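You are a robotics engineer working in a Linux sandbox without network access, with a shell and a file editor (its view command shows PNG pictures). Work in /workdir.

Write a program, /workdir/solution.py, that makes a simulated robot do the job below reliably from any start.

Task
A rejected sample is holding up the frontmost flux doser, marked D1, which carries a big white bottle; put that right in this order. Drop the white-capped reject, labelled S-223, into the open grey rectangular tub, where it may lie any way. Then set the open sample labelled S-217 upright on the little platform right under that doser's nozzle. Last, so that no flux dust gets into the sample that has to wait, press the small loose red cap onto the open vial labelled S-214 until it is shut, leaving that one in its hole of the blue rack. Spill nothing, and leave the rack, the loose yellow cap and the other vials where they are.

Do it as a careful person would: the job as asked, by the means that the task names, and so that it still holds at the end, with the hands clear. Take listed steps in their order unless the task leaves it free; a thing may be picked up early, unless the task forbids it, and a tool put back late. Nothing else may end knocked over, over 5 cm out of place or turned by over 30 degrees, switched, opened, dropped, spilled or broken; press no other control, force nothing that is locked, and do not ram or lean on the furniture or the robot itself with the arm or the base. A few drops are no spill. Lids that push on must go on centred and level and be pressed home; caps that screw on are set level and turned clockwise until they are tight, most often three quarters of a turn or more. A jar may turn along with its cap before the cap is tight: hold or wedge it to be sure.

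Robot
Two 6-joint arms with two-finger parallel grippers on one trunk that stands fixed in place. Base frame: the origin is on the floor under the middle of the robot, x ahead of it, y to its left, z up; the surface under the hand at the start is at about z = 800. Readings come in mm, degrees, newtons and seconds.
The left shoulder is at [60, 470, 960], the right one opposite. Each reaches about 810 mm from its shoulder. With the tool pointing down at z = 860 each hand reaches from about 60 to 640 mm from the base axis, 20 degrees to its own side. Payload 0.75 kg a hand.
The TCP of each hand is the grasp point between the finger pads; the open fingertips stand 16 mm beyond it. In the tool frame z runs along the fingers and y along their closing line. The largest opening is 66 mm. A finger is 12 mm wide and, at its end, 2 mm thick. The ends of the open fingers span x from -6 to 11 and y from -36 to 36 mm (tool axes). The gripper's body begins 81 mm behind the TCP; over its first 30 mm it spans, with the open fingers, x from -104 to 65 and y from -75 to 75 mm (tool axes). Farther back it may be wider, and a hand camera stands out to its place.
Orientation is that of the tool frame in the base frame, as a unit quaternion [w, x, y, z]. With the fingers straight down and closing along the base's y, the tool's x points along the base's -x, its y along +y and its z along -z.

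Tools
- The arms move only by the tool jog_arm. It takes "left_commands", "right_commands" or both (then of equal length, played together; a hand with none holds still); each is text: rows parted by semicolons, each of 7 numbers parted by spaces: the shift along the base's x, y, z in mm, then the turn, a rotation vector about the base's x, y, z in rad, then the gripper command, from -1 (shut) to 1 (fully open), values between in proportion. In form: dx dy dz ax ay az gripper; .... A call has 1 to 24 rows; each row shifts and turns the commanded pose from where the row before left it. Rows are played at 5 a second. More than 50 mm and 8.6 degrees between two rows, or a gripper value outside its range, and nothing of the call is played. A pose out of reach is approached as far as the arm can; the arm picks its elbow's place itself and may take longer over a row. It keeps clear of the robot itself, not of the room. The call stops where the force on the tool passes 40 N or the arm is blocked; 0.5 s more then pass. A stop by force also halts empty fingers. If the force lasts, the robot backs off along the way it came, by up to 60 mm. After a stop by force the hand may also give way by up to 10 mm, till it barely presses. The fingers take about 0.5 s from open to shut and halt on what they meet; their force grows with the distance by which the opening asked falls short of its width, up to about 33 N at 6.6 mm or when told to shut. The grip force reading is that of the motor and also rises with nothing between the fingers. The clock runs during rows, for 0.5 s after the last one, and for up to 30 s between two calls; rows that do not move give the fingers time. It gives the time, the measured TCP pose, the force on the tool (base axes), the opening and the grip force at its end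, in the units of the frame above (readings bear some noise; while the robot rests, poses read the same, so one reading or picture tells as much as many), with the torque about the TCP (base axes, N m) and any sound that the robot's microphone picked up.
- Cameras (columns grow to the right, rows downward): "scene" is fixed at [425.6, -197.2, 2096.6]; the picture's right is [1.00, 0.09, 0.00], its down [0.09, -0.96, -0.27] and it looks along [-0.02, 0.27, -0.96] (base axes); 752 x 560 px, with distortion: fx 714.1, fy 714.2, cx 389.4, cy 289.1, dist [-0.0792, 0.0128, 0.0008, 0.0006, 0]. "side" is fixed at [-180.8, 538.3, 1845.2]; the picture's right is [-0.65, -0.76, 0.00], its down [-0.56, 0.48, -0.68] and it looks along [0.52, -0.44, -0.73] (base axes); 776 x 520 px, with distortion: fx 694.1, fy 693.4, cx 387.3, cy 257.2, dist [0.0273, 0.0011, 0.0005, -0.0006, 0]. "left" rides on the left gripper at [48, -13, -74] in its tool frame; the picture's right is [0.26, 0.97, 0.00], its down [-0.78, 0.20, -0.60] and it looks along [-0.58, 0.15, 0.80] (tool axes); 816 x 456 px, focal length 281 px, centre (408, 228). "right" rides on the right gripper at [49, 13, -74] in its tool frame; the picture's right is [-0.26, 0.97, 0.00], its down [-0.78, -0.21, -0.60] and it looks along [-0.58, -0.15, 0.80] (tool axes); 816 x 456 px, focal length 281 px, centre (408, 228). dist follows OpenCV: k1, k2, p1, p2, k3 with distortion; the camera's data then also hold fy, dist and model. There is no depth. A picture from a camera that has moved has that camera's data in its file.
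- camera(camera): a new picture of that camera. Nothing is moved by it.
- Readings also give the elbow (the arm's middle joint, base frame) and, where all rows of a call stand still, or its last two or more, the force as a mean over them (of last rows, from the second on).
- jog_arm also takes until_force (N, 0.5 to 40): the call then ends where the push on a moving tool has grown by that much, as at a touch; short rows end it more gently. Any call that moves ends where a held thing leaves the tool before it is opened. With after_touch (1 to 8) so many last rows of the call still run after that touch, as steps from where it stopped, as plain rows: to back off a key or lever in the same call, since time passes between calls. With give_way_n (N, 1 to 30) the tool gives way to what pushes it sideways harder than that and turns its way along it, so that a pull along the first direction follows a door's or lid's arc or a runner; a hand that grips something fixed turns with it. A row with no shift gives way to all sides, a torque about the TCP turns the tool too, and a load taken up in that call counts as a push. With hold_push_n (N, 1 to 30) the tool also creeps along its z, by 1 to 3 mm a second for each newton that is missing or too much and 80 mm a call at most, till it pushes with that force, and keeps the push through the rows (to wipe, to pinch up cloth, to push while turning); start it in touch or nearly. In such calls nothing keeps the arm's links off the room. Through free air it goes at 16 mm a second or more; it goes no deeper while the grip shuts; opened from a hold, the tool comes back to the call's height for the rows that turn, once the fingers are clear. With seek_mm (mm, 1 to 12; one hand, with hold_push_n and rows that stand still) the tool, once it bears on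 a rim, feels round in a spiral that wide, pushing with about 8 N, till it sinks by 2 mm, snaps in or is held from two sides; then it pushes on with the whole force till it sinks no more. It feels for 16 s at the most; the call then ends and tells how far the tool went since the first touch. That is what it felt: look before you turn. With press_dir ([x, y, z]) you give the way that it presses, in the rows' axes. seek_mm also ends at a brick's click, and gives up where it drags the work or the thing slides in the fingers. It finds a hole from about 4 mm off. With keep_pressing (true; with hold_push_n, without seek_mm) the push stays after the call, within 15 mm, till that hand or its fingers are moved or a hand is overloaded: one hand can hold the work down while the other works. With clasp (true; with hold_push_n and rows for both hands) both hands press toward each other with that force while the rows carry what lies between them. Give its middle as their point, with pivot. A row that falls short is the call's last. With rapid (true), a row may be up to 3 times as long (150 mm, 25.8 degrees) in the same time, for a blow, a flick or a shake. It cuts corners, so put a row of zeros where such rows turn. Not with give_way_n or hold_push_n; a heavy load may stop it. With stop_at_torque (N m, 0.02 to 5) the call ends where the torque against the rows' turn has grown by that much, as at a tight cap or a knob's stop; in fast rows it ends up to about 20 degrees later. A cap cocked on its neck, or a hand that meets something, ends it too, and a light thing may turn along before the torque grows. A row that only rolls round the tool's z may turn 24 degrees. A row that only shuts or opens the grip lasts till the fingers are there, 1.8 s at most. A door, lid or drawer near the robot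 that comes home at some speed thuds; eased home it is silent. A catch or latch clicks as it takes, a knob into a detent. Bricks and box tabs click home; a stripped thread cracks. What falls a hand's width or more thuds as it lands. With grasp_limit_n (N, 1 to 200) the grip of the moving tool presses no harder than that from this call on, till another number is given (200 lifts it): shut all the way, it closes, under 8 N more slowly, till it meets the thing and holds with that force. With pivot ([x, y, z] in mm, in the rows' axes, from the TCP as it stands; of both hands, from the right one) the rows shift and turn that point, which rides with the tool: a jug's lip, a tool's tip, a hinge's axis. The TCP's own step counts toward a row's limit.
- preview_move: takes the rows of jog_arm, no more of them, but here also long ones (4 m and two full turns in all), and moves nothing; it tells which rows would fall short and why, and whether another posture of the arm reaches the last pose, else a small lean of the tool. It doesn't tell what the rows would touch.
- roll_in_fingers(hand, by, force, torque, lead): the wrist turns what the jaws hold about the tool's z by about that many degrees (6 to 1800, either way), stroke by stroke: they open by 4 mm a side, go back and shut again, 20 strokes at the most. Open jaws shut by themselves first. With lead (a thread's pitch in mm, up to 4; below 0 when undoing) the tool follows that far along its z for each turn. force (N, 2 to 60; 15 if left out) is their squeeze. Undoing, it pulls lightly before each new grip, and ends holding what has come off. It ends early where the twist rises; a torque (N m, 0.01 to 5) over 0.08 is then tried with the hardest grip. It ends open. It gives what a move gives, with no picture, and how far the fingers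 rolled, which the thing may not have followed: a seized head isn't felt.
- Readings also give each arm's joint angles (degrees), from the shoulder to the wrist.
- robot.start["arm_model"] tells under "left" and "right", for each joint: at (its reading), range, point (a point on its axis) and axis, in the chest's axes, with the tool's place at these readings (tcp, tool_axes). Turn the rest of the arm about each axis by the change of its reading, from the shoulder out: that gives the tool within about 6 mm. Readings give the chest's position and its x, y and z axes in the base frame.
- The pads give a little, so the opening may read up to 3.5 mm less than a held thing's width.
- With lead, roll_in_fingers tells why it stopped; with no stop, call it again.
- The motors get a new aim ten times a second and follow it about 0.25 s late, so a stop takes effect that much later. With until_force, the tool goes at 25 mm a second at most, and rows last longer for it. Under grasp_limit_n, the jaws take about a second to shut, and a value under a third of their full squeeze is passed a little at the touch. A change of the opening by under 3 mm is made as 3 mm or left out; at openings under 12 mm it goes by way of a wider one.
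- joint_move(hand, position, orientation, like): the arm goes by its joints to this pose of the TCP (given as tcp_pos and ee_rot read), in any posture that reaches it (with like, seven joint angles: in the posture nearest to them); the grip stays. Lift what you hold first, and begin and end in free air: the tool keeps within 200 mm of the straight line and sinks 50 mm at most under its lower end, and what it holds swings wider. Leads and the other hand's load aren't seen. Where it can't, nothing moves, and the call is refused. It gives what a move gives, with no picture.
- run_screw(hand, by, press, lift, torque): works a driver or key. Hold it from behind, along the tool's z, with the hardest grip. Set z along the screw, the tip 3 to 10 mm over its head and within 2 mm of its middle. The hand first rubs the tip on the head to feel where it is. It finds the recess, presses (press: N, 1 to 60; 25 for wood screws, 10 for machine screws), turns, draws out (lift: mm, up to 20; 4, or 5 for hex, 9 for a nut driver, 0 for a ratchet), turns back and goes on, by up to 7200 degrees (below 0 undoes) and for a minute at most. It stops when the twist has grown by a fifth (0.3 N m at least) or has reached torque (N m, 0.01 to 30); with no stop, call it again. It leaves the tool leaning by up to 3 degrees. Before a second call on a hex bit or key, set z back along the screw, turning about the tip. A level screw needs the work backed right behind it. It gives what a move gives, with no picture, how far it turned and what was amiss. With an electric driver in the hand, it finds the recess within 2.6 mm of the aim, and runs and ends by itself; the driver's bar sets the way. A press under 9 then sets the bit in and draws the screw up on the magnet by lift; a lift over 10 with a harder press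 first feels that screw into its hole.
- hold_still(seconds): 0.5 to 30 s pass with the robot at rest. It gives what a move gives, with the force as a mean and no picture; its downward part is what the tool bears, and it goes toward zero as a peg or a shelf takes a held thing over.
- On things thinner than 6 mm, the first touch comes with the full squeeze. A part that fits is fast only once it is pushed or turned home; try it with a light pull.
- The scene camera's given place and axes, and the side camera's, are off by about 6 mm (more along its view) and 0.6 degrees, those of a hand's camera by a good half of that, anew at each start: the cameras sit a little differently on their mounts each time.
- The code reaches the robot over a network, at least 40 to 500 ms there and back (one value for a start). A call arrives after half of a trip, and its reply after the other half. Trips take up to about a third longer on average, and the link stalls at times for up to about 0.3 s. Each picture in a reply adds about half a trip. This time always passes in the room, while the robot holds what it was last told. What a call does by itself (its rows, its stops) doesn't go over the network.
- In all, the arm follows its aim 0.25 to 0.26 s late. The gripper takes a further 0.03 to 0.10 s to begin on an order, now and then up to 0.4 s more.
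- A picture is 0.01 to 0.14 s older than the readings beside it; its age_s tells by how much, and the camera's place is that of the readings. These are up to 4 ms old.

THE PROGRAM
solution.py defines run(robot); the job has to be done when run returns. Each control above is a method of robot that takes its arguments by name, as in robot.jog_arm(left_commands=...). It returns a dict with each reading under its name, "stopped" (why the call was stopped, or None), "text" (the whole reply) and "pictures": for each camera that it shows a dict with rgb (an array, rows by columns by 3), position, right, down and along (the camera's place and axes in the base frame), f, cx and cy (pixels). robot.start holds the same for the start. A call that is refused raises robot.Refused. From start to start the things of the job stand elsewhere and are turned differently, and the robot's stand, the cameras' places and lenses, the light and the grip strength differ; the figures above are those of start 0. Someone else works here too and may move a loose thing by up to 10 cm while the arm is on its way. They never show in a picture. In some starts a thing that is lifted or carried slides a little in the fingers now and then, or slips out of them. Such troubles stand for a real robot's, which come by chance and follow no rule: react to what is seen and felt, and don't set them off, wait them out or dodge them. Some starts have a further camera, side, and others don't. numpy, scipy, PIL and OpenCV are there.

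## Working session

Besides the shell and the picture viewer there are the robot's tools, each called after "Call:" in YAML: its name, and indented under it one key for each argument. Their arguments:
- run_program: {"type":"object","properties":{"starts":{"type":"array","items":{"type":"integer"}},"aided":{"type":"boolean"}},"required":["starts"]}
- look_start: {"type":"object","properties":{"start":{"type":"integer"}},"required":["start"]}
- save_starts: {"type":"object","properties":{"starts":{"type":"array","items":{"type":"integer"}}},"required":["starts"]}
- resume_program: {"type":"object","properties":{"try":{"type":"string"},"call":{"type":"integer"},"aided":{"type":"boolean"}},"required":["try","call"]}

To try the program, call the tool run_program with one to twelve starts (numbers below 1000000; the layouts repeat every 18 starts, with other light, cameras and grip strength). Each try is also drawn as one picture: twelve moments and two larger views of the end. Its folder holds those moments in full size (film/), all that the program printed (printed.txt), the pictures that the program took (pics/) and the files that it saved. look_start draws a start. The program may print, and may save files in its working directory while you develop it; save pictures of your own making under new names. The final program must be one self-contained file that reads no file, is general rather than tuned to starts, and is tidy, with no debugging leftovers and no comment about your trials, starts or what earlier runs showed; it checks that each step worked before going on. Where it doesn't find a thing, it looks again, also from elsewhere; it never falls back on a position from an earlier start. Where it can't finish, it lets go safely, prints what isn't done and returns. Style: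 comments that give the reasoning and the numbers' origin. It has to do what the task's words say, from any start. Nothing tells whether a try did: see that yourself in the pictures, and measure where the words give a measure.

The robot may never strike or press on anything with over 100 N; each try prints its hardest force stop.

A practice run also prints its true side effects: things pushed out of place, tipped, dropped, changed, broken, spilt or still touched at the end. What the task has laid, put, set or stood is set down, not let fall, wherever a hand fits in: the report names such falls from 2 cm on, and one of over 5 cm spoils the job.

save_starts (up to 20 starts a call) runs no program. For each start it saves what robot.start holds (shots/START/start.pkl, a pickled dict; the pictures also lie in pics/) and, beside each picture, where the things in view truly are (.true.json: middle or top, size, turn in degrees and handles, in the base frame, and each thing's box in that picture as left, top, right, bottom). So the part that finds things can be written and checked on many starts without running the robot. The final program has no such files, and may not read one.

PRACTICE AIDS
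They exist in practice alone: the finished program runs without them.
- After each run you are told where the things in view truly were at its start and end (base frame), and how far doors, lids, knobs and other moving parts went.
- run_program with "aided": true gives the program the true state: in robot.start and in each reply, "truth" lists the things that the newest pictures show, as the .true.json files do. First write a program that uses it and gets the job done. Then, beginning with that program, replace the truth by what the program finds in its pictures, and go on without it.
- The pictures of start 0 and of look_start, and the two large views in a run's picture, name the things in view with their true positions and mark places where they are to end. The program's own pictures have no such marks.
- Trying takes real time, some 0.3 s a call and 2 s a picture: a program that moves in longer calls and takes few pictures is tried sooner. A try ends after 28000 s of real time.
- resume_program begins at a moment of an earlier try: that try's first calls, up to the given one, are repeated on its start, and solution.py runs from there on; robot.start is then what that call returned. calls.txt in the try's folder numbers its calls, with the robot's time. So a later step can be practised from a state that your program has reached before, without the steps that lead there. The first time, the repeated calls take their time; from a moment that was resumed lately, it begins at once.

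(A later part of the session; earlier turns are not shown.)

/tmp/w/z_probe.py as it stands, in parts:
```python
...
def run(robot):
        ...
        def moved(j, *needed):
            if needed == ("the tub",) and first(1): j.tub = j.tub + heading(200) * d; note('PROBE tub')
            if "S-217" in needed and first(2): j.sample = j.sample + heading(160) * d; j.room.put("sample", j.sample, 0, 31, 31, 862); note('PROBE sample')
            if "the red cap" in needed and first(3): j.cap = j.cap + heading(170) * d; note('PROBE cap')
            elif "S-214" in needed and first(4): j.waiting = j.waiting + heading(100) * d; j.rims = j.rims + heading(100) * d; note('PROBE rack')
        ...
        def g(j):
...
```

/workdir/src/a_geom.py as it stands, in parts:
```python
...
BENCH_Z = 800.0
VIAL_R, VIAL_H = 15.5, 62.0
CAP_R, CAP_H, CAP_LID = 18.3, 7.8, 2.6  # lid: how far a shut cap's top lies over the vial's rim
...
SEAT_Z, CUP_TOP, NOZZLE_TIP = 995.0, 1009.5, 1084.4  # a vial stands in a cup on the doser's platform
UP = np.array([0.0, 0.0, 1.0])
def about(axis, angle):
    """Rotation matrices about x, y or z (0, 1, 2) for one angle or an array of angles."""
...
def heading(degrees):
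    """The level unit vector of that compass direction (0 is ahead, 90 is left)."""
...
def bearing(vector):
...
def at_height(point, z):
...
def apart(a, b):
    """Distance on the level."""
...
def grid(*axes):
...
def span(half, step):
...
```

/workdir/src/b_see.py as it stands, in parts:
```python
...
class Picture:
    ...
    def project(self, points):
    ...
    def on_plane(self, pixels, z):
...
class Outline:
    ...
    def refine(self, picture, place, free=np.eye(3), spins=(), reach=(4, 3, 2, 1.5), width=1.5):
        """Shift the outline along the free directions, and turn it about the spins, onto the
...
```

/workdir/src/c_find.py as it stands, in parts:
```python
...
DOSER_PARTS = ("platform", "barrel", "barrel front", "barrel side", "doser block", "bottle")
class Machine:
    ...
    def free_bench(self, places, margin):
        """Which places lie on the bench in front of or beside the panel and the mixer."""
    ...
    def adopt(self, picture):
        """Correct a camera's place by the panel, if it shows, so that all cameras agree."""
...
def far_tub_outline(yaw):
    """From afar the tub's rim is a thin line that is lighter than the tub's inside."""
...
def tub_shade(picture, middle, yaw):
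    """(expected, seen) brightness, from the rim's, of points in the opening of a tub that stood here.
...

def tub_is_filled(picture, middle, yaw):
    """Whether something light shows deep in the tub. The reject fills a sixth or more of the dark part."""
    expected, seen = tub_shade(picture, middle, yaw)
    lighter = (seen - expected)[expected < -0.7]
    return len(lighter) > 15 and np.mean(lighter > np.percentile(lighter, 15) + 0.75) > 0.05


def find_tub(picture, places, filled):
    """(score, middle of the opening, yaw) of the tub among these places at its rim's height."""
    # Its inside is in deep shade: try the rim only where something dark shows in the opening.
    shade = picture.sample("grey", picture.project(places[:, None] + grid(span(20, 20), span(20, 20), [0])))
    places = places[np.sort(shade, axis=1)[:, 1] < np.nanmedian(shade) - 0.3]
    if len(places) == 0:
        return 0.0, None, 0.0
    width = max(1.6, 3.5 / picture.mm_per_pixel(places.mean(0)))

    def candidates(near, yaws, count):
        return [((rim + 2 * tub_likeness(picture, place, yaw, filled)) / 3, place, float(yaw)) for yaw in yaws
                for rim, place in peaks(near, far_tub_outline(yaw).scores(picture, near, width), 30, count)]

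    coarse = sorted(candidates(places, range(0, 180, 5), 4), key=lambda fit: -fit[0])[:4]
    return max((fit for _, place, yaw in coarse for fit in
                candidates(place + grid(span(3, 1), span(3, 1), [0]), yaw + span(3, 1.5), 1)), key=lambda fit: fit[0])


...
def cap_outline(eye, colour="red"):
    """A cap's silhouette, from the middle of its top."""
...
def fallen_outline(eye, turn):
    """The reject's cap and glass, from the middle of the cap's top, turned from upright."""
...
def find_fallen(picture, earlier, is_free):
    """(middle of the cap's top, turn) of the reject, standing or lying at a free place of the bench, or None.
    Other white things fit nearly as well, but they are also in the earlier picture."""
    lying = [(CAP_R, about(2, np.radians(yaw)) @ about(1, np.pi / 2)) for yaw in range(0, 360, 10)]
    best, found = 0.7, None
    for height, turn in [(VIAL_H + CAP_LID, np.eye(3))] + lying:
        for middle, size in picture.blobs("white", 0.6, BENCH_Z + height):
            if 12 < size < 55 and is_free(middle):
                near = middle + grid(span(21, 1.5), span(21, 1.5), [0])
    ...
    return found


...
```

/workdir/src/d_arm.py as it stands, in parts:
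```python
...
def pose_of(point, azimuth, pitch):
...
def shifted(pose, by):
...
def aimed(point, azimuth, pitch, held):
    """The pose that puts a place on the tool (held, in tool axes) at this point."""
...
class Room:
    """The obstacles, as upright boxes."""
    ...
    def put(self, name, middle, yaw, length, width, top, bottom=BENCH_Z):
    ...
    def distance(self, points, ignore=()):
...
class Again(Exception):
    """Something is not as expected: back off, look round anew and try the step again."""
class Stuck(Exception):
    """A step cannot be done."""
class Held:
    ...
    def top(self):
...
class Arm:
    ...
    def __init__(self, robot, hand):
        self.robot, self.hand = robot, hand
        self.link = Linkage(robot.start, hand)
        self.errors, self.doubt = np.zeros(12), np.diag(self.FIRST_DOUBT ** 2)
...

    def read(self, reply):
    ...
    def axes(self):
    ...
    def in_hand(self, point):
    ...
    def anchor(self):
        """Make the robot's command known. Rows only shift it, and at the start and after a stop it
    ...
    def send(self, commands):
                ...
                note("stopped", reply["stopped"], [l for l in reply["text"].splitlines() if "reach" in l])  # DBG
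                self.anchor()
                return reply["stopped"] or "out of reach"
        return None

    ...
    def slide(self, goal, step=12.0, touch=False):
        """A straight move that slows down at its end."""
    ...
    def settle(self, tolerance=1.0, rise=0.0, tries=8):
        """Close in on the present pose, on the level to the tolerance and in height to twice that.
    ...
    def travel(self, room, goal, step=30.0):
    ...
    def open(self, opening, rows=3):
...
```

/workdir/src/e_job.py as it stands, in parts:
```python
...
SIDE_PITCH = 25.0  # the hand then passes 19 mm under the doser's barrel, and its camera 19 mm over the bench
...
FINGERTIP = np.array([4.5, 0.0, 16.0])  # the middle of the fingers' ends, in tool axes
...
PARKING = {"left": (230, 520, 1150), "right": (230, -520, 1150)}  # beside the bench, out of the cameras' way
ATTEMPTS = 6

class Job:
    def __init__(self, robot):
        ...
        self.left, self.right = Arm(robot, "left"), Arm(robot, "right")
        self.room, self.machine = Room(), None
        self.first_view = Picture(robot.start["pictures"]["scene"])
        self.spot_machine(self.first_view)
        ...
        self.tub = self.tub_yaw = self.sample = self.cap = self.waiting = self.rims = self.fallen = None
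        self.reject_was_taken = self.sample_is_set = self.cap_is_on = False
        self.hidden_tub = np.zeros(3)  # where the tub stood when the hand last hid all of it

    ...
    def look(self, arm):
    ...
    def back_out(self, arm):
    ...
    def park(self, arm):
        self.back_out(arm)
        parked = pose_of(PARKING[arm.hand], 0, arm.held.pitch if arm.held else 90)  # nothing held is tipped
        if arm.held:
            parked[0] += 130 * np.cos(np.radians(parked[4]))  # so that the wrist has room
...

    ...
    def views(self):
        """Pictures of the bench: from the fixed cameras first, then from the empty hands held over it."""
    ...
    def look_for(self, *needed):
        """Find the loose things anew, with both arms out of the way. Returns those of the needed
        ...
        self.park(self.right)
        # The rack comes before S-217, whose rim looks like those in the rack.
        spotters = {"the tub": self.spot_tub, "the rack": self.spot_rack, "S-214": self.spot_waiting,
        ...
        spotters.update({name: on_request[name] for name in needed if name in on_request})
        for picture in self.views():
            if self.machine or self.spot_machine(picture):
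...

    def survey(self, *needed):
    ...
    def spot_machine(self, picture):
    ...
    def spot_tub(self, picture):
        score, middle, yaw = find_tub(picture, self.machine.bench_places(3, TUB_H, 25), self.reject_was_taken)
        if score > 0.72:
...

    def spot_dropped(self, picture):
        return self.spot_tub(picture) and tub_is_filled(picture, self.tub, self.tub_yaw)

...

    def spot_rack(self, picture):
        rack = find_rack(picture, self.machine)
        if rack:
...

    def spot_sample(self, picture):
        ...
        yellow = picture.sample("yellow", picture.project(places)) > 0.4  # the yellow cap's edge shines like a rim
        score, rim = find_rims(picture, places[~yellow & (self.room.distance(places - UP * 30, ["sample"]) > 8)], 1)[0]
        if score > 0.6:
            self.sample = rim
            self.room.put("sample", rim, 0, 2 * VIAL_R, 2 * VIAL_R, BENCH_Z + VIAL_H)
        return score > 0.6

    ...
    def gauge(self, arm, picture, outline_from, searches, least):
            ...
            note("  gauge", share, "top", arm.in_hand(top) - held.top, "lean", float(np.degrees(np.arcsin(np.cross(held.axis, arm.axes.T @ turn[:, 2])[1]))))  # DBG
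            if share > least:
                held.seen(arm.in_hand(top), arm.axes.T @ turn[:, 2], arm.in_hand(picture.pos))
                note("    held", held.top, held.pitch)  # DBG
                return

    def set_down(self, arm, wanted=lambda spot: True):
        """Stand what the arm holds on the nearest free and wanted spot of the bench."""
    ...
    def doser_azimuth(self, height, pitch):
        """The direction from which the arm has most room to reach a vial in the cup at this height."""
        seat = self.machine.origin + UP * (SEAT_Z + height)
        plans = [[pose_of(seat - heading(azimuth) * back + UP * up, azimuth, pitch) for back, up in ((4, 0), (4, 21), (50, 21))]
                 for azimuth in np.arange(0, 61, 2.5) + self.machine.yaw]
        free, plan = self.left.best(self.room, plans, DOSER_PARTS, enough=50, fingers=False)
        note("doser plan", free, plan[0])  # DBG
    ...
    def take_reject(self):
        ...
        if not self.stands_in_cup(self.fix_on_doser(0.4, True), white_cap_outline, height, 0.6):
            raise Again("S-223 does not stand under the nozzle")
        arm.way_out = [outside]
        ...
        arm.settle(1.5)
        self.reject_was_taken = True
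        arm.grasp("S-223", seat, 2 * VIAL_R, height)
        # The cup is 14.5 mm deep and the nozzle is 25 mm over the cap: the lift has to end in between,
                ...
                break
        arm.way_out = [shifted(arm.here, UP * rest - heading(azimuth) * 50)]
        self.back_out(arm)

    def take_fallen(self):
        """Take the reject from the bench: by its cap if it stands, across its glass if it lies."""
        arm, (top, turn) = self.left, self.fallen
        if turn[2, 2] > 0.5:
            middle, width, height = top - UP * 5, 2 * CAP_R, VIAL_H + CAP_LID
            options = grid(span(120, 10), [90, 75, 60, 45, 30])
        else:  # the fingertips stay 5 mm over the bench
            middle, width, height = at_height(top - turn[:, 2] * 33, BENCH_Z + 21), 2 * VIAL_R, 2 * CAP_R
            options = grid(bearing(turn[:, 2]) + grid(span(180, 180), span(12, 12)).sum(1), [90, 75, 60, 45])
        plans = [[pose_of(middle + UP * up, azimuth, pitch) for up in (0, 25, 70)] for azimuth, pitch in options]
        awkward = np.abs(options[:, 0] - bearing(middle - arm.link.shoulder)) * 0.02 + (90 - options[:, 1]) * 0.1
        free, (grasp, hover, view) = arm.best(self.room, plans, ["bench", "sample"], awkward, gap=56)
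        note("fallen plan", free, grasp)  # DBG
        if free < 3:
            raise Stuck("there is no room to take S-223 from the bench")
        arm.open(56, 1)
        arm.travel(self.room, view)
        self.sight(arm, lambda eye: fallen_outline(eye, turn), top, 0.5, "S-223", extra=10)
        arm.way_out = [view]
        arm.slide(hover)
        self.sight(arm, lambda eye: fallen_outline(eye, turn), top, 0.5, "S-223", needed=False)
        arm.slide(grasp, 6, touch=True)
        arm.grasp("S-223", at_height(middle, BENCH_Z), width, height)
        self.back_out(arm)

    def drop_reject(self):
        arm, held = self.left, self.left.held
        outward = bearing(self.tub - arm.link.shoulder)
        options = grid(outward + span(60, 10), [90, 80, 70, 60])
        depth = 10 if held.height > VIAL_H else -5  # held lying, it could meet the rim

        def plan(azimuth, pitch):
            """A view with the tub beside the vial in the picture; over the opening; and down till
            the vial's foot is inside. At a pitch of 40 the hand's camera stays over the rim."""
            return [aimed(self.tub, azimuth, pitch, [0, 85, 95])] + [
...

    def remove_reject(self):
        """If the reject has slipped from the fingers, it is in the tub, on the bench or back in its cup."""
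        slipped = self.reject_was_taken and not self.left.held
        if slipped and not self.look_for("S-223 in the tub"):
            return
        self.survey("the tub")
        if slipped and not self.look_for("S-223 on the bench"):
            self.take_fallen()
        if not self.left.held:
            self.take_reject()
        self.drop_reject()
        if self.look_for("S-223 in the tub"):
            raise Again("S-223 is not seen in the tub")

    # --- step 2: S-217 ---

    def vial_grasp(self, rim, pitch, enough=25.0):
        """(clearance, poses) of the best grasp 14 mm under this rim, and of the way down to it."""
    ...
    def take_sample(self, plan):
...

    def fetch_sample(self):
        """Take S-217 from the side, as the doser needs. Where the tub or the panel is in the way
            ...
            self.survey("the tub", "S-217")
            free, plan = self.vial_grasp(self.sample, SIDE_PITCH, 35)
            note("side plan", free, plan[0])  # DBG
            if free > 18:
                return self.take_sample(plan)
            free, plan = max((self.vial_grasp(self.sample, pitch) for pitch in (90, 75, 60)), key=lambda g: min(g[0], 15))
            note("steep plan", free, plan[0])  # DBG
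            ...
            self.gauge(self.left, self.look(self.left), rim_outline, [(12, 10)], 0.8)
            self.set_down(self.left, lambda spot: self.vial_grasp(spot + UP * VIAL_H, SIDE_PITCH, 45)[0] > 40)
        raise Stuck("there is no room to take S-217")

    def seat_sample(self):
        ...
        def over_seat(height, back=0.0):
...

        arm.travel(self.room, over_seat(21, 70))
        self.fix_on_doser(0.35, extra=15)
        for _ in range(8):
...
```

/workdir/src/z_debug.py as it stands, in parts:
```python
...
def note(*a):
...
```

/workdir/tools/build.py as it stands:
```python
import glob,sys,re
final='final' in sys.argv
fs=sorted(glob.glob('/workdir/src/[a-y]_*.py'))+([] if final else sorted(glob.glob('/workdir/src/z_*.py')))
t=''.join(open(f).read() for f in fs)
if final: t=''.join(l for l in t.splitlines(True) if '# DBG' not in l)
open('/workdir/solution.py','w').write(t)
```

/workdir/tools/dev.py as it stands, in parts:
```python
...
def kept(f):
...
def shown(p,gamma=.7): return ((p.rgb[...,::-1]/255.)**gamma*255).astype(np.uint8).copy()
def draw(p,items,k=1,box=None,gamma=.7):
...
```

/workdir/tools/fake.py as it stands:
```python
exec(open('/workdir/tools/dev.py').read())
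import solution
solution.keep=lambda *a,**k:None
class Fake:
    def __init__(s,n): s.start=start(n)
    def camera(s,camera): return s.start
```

```bash
cd /tmp/w && cat > t10.py <<'EOF'
exec(open('/workdir/tools/evalscene.py').read())
ims=[]
for f in ['031_start14409/k016','031_start14409/k049','031_start14409/k050','031_start16211/k016','031_start16211/k027','031_start7215/k017']:
    p,d=kept('/workdir/runs/'+f+'_take_fallen.pkl')
    T=[t for t in d['truth'] or [] if 'rejected' in t['name']]
    print(f,d['pose'],[(t['name'],t['centre'],t['tilt'],t.get('turn')) for t in T])
    ims.append(cv2.resize(shown(p),None,fx=.8,fy=.8))
cv2.imwrite('/workdir/view/a.png',np.vstack([np.hstack(ims[i:i+2]) for i in (0,2,4)]))
EOF
python3 t10.py; cat /workdir/tools/evalscene.py
```

```text
031_start14409/k016 [388.7 189.8 891.    2.   90. ] [('rejected sample vial', [379.0, 180.0, 816.0], 86, None)]
031_start14409/k049 [388.6 189.7 891.    2.   90. ] [('rejected sample vial', [379.0, 180.0, 816.0], 86, None)]
031_start14409/k050 [388.6 189.7 846.    2.   90. ] [('rejected sample vial', [379.0, 180.0, 816.0], 86, None)]
031_start16211/k016 [ 386.5  193.3  891.  -108.    90. ] [('rejected sample vial', [402.0, 173.0, 816.0], 86, None)]
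031_start16211/k027 [ 385.4  193.5  891.  -108.    90. ] [('rejected sample vial', [402.0, 173.0, 816.0], 86, None)]
031_start7215/k017 [ 301.5   83.9  891.  -102.    75. ] [('rejected sample vial', [705.0, 320.0, 1026.0], 0, None)]
exec(open('/workdir/tools/fake.py').read())
solution.note=lambda *a:None
ns=sorted(int(os.path.basename(d)) for d in glob.glob('/workdir/shots/*'))
def cam(n,c): return Picture(start(n)['pictures'][c])
def tr(n,name): return [np.array(t['centre']) for t in truth(n) if t['name']==name]
```

View /workdir/view/a.png

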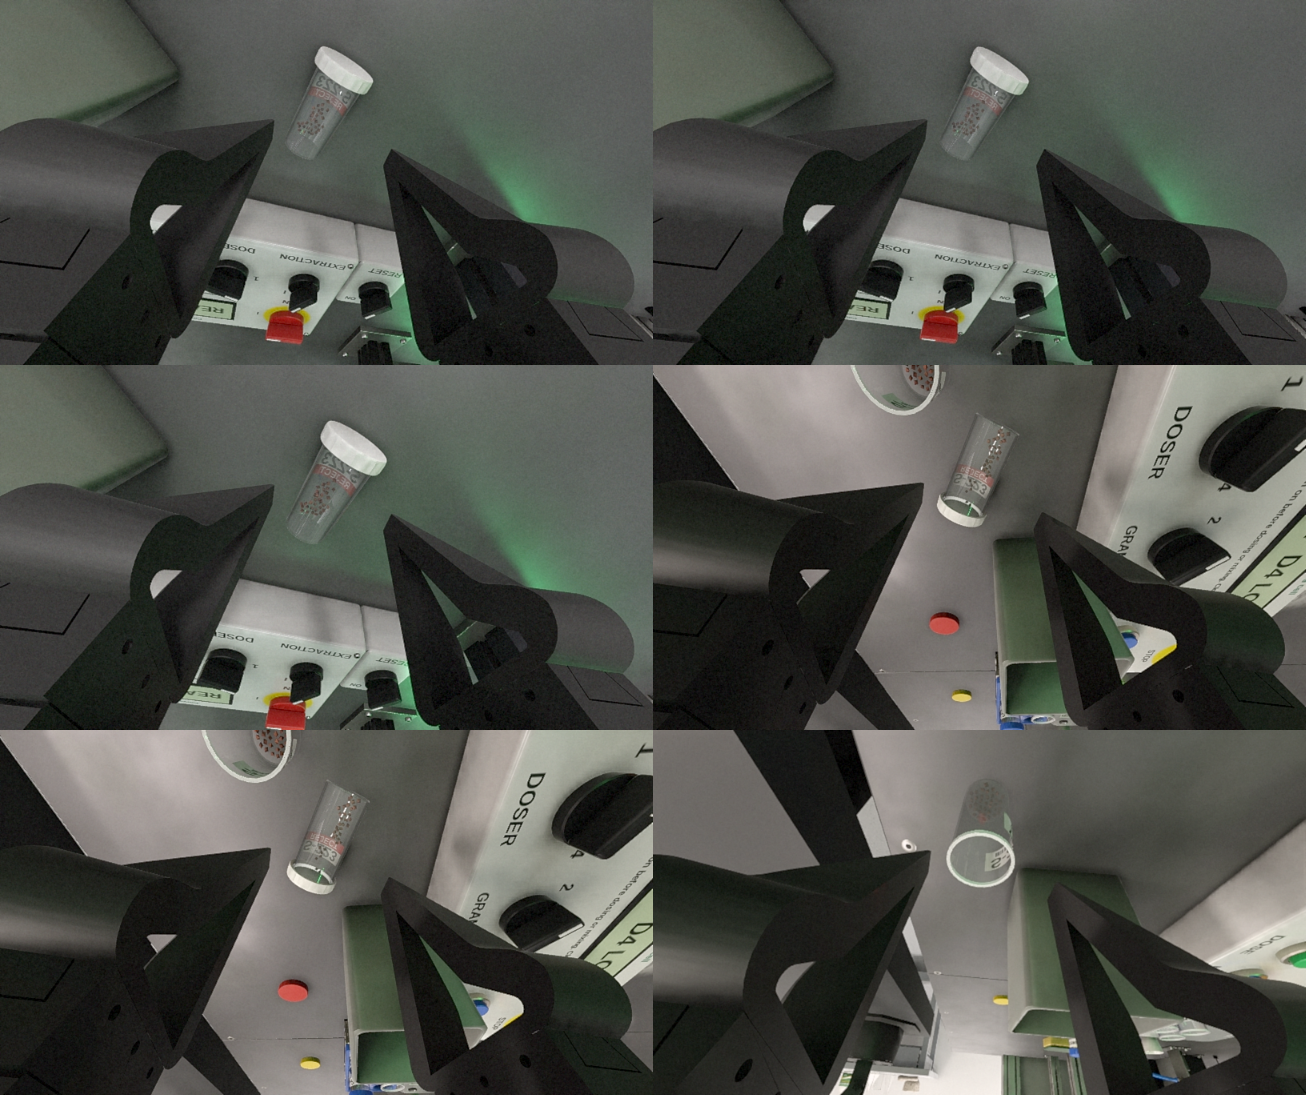

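```bash
cd /tmp/w && cat > t11.py <<'EOF'
exec(open('/workdir/tools/evalscene.py').read())
def fit_fallen(picture, near, reach):
    lying = [(CAP_R, about(2, np.radians(yaw)) @ about(1, np.radians(86))) for yaw in range(0, 360, 10)]
    fits=[]
    for height, turn in [(VIAL_H + CAP_LID, np.eye(3))] + lying:
        middle = picture.on_plane(picture.project(near), BENCH_Z + height)[0]
        places = middle + grid(span(reach, 1.5), span(reach, 1.5), [0])
        scores = fallen_outline(picture.pos - middle, turn).scores(picture, places, 2.5)
        fits.append((scores.max(), places[scores.argmax()], turn))
    fits.sort(key=lambda f:-f[0])
    out=[]
    for s,place,turn in fits[:4]:
        o=fallen_outline(picture.pos-place,turn); o.turn=turn
        share,place=o.refine(picture,place,np.eye(3)[:2],UP)
        out.append((round(s,2),round(share,2),place,o.turn))
    return out
ims=[]
for f in ['031_start14409/k016','031_start14409/k049','031_start14409/k050','031_start16211/k016','031_start16211/k027','031_start7215/k017']:
    p,d=kept('/workdir/runs/'+f+'_take_fallen.pkl')
    t=time.time()
    blobs=[(m,s) for m,s in p.blobs('white',0.6,BENCH_Z+CAP_R) if 12<s<70 and apart(m,d['tcp'])<90]
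    print(f,blobs)
    best=None
    for m,s in blobs:
        o=fit_fallen(p,m,21)
        print('   ',[(a,b,c,round(bearing(T[:,2])),round(T[2,2],1)) for a,b,c,T in o[:3]],'%.1f'%(time.time()-t))
        if best is None or o[0][0]>best[0]: best=o[0]
    ims.append(draw(p,[fallen_outline(p.pos-best[2],best[3]).points+best[2]] if best else [],2,(300,20,560,260)))
cv2.imwrite('/workdir/view/a.png',np.vstack([np.hstack(ims[i:i+3]) for i in (0,3)]))
EOF
python3 t11.py
```

```text
031_start14409/k016 [(array([363.2, 191.9, 818.3]), np.float64(25.61071705817484))]
    [(np.float32(0.86), 0.87, array([358.6, 192.6, 818.3]), 168, np.float64(0.1)), (np.float32(0.53), 0.87, array([358.6, 192.5, 818.3]), 168, np.float64(0.1)), (np.float32(0.45), 0.82, array([358.8, 192.7, 818.3]), 169, np.float64(0.1))] 0.1
031_start14409/k049 [(array([362.5, 191.8, 818.3]), np.float64(25.73306010013081))]
    [(np.float32(0.86), 0.88, array([357.8, 192.2, 818.3]), 169, np.float64(0.1)), (np.float32(0.52), 0.88, array([357.9, 192.3, 818.3]), 169, np.float64(0.1)), (np.float32(0.46), 0.31, array([367.8, 190.8, 818.3]), -12, np.float64(0.1))] 0.2
031_start14409/k050 [(array([359.8, 191.2, 818.3]), np.float64(22.16484664634543))]
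    [(np.float32(0.42), 0.34, array([352.6, 188.4, 818.3]), 162, np.float64(0.1)), (np.float32(0.39), 0.3, array([362.9, 186.5, 818.3]), -11, np.float64(0.1)), (np.float32(0.37), 0.37, array([355.3, 187. , 818.3]), 172, np.float64(0.1))] 0.2
031_start16211/k016 [(array([368. , 163. , 818.3]), np.float64(24.20022596899832))]
    [(np.float32(0.52), 0.39, array([370.4, 159.5, 818.3]), -121, np.float64(0.1)), (np.float32(0.52), 0.38, array([366.2, 161.5, 818.3]), -111, np.float64(0.1)), (np.float32(0.51), 0.44, array([367.3, 165.3, 818.3]), -127, np.float64(0.1))] 0.2
031_start16211/k027 [(array([373.5, 170.7, 818.3]), np.float64(13.63614682638551)), (array([368.4, 162.5, 818.3]), np.float64(25.171847714250337)), (array([386.6, 184.2, 818.3]), np.float64(12.780496634228326))]
    [(np.float32(0.6), 0.51, array([370.2, 163.3, 818.3]), -114, np.float64(0.1)), (np.float32(0.56), 0.37, array([370.1, 159. , 818.3]), -121, np.float64(0.1)), (np.float32(0.54), 0.48, array([366.8, 164.9, 818.3]), -125, np.float64(0.1))] 0.2
    [(np.float32(0.54), 0.49, array([367.2, 164.7, 818.3]), -122, np.float64(0.1)), (np.float32(0.54), 0.52, array([370.5, 163.2, 818.3]), -113, np.float64(0.1)), (np.float32(0.48), 0.39, array([368.5, 161.9, 818.3]), -127, np.float64(0.1))] 0.3
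    [(np.float32(0.52), 0.44, array([366.8, 164.9, 818.3]), -126, np.float64(0.1)), (np.float32(0.51), 0.37, array([366.4, 165.2, 818.3]), -123, np.float64(0.1)), (np.float32(0.47), 0.46, array([370.2, 163.3, 818.3]), -114, np.float64(0.1))] 0.5
031_start7215/k017 [(array([296. ,  44.7, 818.3]), np.float64(50.5432138089978)), (array([242. ,  82. , 818.3]), np.float64(59.38911289336889))]
    [(np.float32(0.57), 0.55, array([296.5,  51.9, 818.3]), -93, np.float64(0.1)), (np.float32(0.55), 0.55, array([296.7,  52. , 818.3]), -94, np.float64(0.1)), (np.float32(0.54), 0.43, array([294.5,  58. , 818.3]), 94, np.float64(0.1))] 0.2
    [(np.float32(0.48), 0.31, array([238.1,  66.1, 818.3]), 16, np.float64(0.1)), (np.float32(0.46), 0.28, array([227.8,  64.6, 818.3]), -176, np.float64(0.1)), (np.float32(0.46), 0.2, array([237.7,  66.8, 818.3]), 10, np.float64(0.1))] 0.4
```

View /workdir/view/a.png

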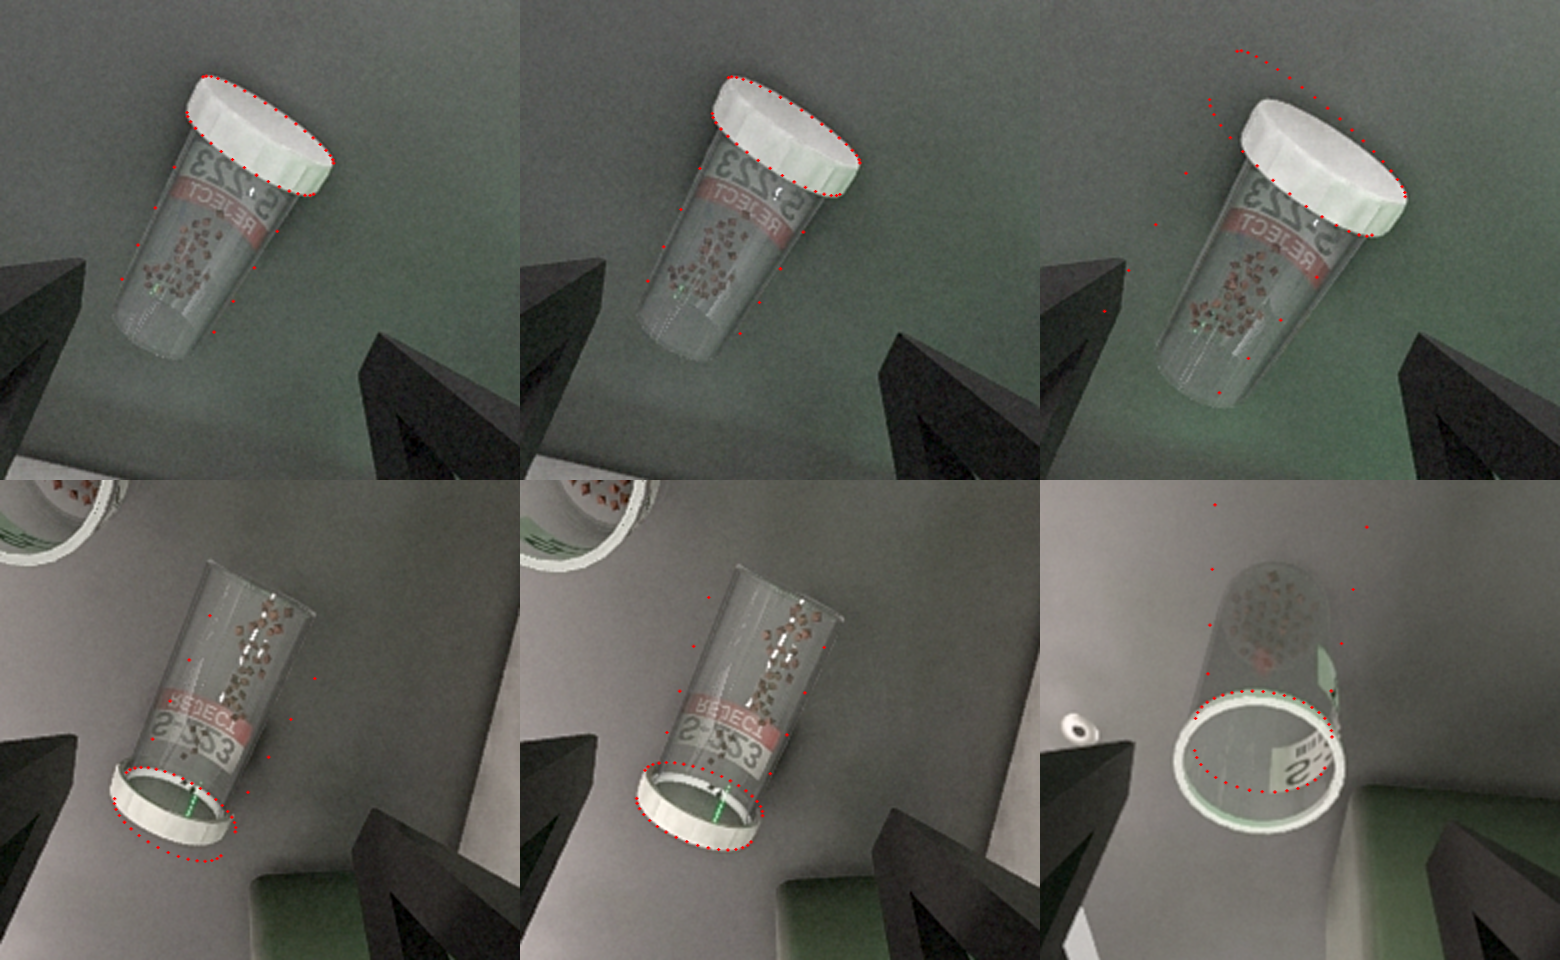

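```bash
cd /workdir && python3 - <<'EOF'
import glob,re,numpy as np
np.set_printoptions(precision=1,suppress=True)
V=[];C=[]
for f in glob.glob('runs/02[6-9]_*/notes.txt'):
    for l in open(f):
        m=re.search(r'^\s*\d+\s+held \[([^\]]*)\] (\S+)',l)
        if m:
            t=np.array(m.group(1).split(),float); p=np.radians(float(m.group(2))); ax=np.array([-np.cos(p),0,-np.sin(p)])
            (C if t[2]>4 else V).append([*t,np.linalg.norm(np.cross(t,ax))])
for X in (V,C):
    X=np.array(X); print(len(X),X.min(0),X.max(0))
G=[np.array(re.search(r'top \[([^\]]*)\]',l).group(1).split(),float) for f in glob.glob('runs/02[6-9]_*/notes.txt') for l in open(f) if '  gauge' in l and float(l.split()[2])>.7]
G=np.array(G); print(len(G),G.min(0),G.max(0))
EOF
cd /tmp/w && cat > t9.py <<'EOF'
exec(open('/workdir/tools/evalscene.py').read())
def stats(p,tub,yaw):
    e,s=tub_shade(p,tub,yaw); m=e<-0.7; l=(s-e)[m]; use=l>np.percentile(l,15)+.75
    return '%d %.2f top %.2f'%(m.sum(),use.mean(),np.percentile(s[m],95)), np.sort(s[m][use])
F=sorted(glob.glob('/workdir/runs/031_start12603/k*'))
print([os.path.basename(f) for f in F[30:37]])
p,d=kept(F[35]); j=Job(Fake(0)); j.spot_machine(kept(F[0])[0]); j.machine.adopt(p); j.reject_was_taken=True; print(j.spot_tub(p)); print('FALSE',stats(p,j.tub,j.tub_yaw))
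cv2.imwrite('/workdir/view/a.png',draw(p,[j.tub+far_tub_outline(j.tub_yaw).points]))
EOF
python3 t9.py
```

```text
73 [-16.1  -0.4  -4.4   1.9] [-12.4   1.1  -1.3   5.1]
20 [ 1.6 -1.  10.8  0.4] [ 8.4  0.4 13.   3.7]
94 [-1.4 -1.4 -2.9] [2.1 1.  3.1]
['k031_look_for.pkl', 'k032_look_for.pkl', 'k033_look_for.pkl', 'k034_look_for.pkl', 'k035_look_for.pkl', 'k036_look_for.pkl', 'k037_fixed_view.pkl']
True
FALSE ('56 0.05 top -0.59', array([-0.7, -0.7, -0.6], dtype=float32))
```

```bash
cd /workdir && cp -r src /tmp/w/src_before && python3 - <<'EOF'
import re
def sub(f,a,b,n=1):
    t=open(f).read(); assert t.count(a)>=1,(f,a); assert n==0 or t.count(a)==n,(f,a,t.count(a)); open(f,'w').write(t.replace(a,b))
def cut(f,a,b,new):
    t=open(f).read(); i=t.index(a); j=t.index(b,i); open(f,'w').write(t[:i]+new+t[j:])
c,d,e='src/c_find.py','src/d_arm.py','src/e_job.py'
cut(c,'def tub_is_filled','def find_tub','''def tub_is_filled(picture, middle, yaw):
    """Whether something nearly as light as the rim shows deep in the tub, where all else is dark."""
    expected, seen = (values[tub_shade(picture, middle, yaw)[0] < -0.7] for values in tub_shade(picture, middle, yaw))
    return len(seen) > 15 and np.mean((seen > -0.4) & (seen - expected > np.percentile(seen - expected, 15) + 0.75)) > 0.05


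''')
cut(c,'def tub_is_filled','def find_tub','''def tub_is_filled(picture, middle, yaw):
    """Whether something nearly as light as the rim shows deep in the tub, where all else is dark."""
    expected, seen = tub_shade(picture, middle, yaw)
    deep = expected < -0.7
    if deep.sum() < 16:
        return False
    lighter = (seen - expected)[deep]
    return np.mean((lighter > np.percentile(lighter, 15) + 0.75) & (seen[deep] > -0.4)) > 0.05


''')
sub(c,'''about(1, np.pi / 2)) for yaw in range(0, 360, 10)]''','''about(1, np.radians(86))) for yaw in range(0, 360, 10)]''')
sub(d,'''        self.robot, self.hand = robot, hand
''','''        self.robot, self.hand, self.other = robot, hand, None
''')
sub(d,'''                self.anchor()
                return reply["stopped"]''','''                self.other.read(reply)
                self.other.anchor()  # a stop resets the commands of both arms
                self.anchor()
                return reply["stopped"]''')
sub(e,'''        self.room, self.machine = Room(), None
''','''        self.left.other, self.right.other = self.right, self.left
        self.room, self.machine = Room(), None
''')
sub(e,'''        self.reject_was_taken = self.sample_is_set = self.cap_is_on = False
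''','''        self.reject_is_out = self.sample_is_set = self.cap_is_on = False
''')
sub(e,'ATTEMPTS = 6','ATTEMPTS = 8')
cut(e,'''        # The rack comes before S-217''','''        for picture in self.views():''','''        # S-217 comes after the things that could be taken for it: the reject and the rack's vials.
        spotters = {"the tub": self.spot_tub, "S-223": self.spot_reject, "the rack": self.spot_rack,
                    "S-214": self.spot_waiting, "S-217": self.spot_sample, "the red cap": self.spot_cap}
        if "S-223" not in needed:
            del spotters["S-223"]
''')
sub(e,'25), self.reject_was_taken)','25), self.reject_is_out)')
cut(e,'    def spot_dropped','    def spot_rack','''    def spot_reject(self, picture):
        """Out of its cup it is in the tub or, if it has slipped from the fingers, on the bench."""
        def is_free(place):  # and not a known thing that stands in the line of sight
            sight = place + np.outer(np.linspace(0, 120, 25), picture.pos - place) / (picture.pos - place)[2]
            return self.machine.free_bench(place[None], 0)[0] and self.room.distance(sight).min() > 0

        self.fallen = None
        self.room.boxes.pop("S-223", None)
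        if self.spot_tub(picture) and tub_is_filled(picture, self.tub, self.tub_yaw):
            return True
        self.fallen = find_fallen(picture, self.first_view, is_free)
        note("fallen", self.fallen and (self.fallen[0], self.fallen[1][:, 2]))  # DBG
        if self.fallen:
            self.room.put("S-223", self.fallen[0], 0, 2 * CAP_R, 2 * CAP_R, self.fallen[0][2])
        return self.fallen is not None

''')
sub(e,'["sample"]) > 8','["S-217"]) > 8')
sub(e,'self.room.put("sample"','self.room.put("S-217"')
cut(e,'''            if share > least:
                held.seen(''','''                note("    held"''','''            top, axis = arm.in_hand(top), arm.axes.T @ turn[:, 2]
            if share > least and abs(top[1]) < 3 and np.linalg.norm(np.cross(top, axis)) < 13:  # between the pads
                held.seen(top, axis, arm.in_hand(picture.pos))
''')
sub(e,'''                 for azimuth in np.arange(0, 61, 2.5) + self.machine.yaw]
        free, plan = self.left.best(self.room, plans, DOSER_PARTS, enough=50, fingers=False)''','''                 for azimuth in azimuths + self.machine.yaw]
        free, plan = self.left.best(self.room, plans, DOSER_PARTS, -0.1 * azimuths, fingers=False)''')
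sub(e,'''        """The direction from which the arm has most room to reach a vial in the cup at this height."""
        seat = self.machine.origin + UP * (SEAT_Z + height)
''','''        """The direction from which to reach a vial in the cup at this height. Coming from the right gives
        room beside the mixer, but past 25 degrees it stretches the arm till friction reads like a push."""
        seat, azimuths = self.machine.origin + UP * (SEAT_Z + height), np.arange(0, 26, 2.5)
''')
sub(e,'''            raise Again("S-223 does not stand under the nozzle")''','''            self.reject_is_out = True
            raise Again("S-223 does not stand under the nozzle")''')
sub(e,'''        self.reject_was_taken = True
''','')
sub(e,'''        arm.way_out = [shifted(arm.here, UP * rest - heading(azimuth) * 50)]
        self.back_out(arm)
''','''        arm.way_out = [shifted(arm.here, UP * rest - heading(azimuth) * 50)]
        self.back_out(arm)
        self.reject_is_out = True
''')
cut(e,'    def take_fallen','    def drop_reject','''    def take_fallen(self):
        """Take the reject from the bench by its glass: from the side if it stands, else from above."""
        arm, (top, turn) = self.left, self.fallen
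        if turn[2, 2] > 0.5:
            free, plan = max((self.vial_grasp("S-223", top, pitch, 25) for pitch in (SIDE_PITCH, 35, 45)),
                             key=lambda grasp: min(grasp[0], 15))
        else:
            middle = at_height(top - turn[:, 2] * 36, BENCH_Z + FINGERTIP[2] + 2)
            azimuths = bearing(turn[:, 2]) + grid(span(180, 180), span(12, 12)).sum(1)
            plans = [[pose_of(middle + UP * up, azimuth, pitch) for up in (0, 25, 70)]
                     for pitch in (90, 75) for azimuth in azimuths]
            free, plan = arm.best(self.room, plans, ["bench", "S-223"], gap=56)
        note("fallen plan", free, plan[0])  # DBG
        if free < 5:
            raise Stuck("there is no room to take S-223 from the bench")
        if turn[2, 2] > 0.5:
            return self.take_vial("S-223", top, lambda eye: cap_outline(eye, "white"), plan)
        arm.open(56, 1)
        arm.travel(self.room, plan[2])
        cap = top - turn[:, 2] * CAP_H / 2
        shifts = [patch - cap for patch, size in self.look(arm).blobs("white", 0.6, cap[2])
                  if 18 < size < 45 and apart(patch, cap) < 40]
        note("  fallen shifts", shifts)  # DBG
        if len(shifts) != 1:
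            raise Again("S-223 is not seen where it lay")
        grasp, hover, view = shifted(plan, shifts[0])
        arm.way_out = [view]
        arm.slide(hover)
        arm.slide(grasp, 6, touch=True)
        arm.grasp("S-223", at_height(grasp, BENCH_Z), 2 * VIAL_R, 2 * CAP_R)
        del self.room.boxes["S-223"]
        self.back_out(arm)

''')
sub(e,'''        options = grid(outward + span(60, 10), [90, 80, 70, 60])
        depth = 10 if held.height > VIAL_H else -5  # held lying, it could meet the rim
''','''        azimuths, depth = outward + span(60, 10), 10
        if held.height < VIAL_H:  # held lying, it only fits in lengthwise, and could meet the rim
            azimuths, depth = self.tub_yaw + grid(span(360, 180), span(20, 20)).sum(1), -5
        options = grid(azimuths, [90, 80, 70, 60])
''')
cut(e,'    def remove_reject','    # --- step 2','''    def remove_reject(self):
        self.survey("the tub")
        if not (self.left.held or self.reject_is_out):
            self.take_reject()
        if self.left.held:
            self.drop_reject()
        if self.look_for("S-223"):
            self.reject_is_out = False  # the cup is the one place left
            raise Again("S-223 is not seen in the tub")
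        if self.fallen:
            self.take_fallen()
            raise Again("S-223 has fallen beside the tub")

''')
cut(e,'    def vial_grasp','    def fetch_sample','')
sub(e,'''    def set_down(self''','''    def vial_grasp(self, name, top, pitch, under=14.0, enough=25.0):
        """(clearance, poses) of the best grasp so far under the top of a vial on the bench, and of the way down."""
        azimuths = span(120, 5)
        plans = [[pose_of(top + UP * (up - under) - heading(azimuth) * 4 * (pitch < 45), azimuth, pitch)
                  for up in (0, 25, under + 41)] for azimuth in azimuths]
        awkward = 0.02 * np.abs(azimuths - bearing(top - self.left.link.shoulder))
        return self.left.best(self.room, plans, [name, "bench"], awkward, enough, gap=56)

    def take_vial(self, name, top, outline_from, plan):
        arm = self.left
        grasp, _, above = plan
        arm.open(56, 1)
        arm.travel(self.room, aimed(top, grasp[3], max(grasp[4], 50), [0, 0, 90]))
        self.sight(arm, outline_from, top, 0.6, name)
        arm.slide(above)
        self.sight(arm, outline_from, top, 0.4, name)
        arm.way_out = [above]
        arm.slide(grasp)
        arm.settle(1.5, 4)
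        arm.grasp(name, at_height(top, BENCH_Z), 2 * VIAL_R, top[2] - BENCH_Z)
        del self.room.boxes[name]
        self.back_out(arm)

    def set_down(self''')
sub(e,'self.vial_grasp(self.sample, SIDE_PITCH, 35)','self.vial_grasp("S-217", self.sample, SIDE_PITCH, enough=35)')
sub(e,'''max((self.vial_grasp(self.sample, pitch) for pitch in (90, 75, 60)), key=lambda g: min(g[0], 15))''','''max((self.vial_grasp("S-217", self.sample, pitch) for pitch in (90, 75, 60)),
                             key=lambda grasp: min(grasp[0], 15))''')
sub(e,'self.take_sample(plan)','self.take_vial("S-217", self.sample, rim_outline, plan)',2)
sub(e,'''            self.set_down(self.left, lambda spot: self.vial_grasp(spot + UP * VIAL_H, SIDE_PITCH, 45)[0] > 40)''','''            self.set_down(self.left,
                          lambda spot: self.vial_grasp("S-217", spot + UP * VIAL_H, SIDE_PITCH, enough=45)[0] > 40)''')
sub(e,'''        arm.travel(self.room, over_seat(21, 70))
''','''        self.back_out(arm)
        arm.travel(self.room, over_seat(21, 70))
''')
EOF
grep -n '"sample"\|reject_was' src/*.py; cp /tmp/w/z_probe.py src/; sed -i 's/j.room.put("sample"/j.room.put("S-217"/' src/z_probe.py; python3 tools/build.py; python3 -c "import solution"
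```

```text
src/e_job.py:76:            note("survey: missing", [name for name in needed if name in spotters], "tub", self.tub, self.tub_yaw, "sample", self.sample, "cap", self.cap, "waiting", self.waiting)  # DBG
```

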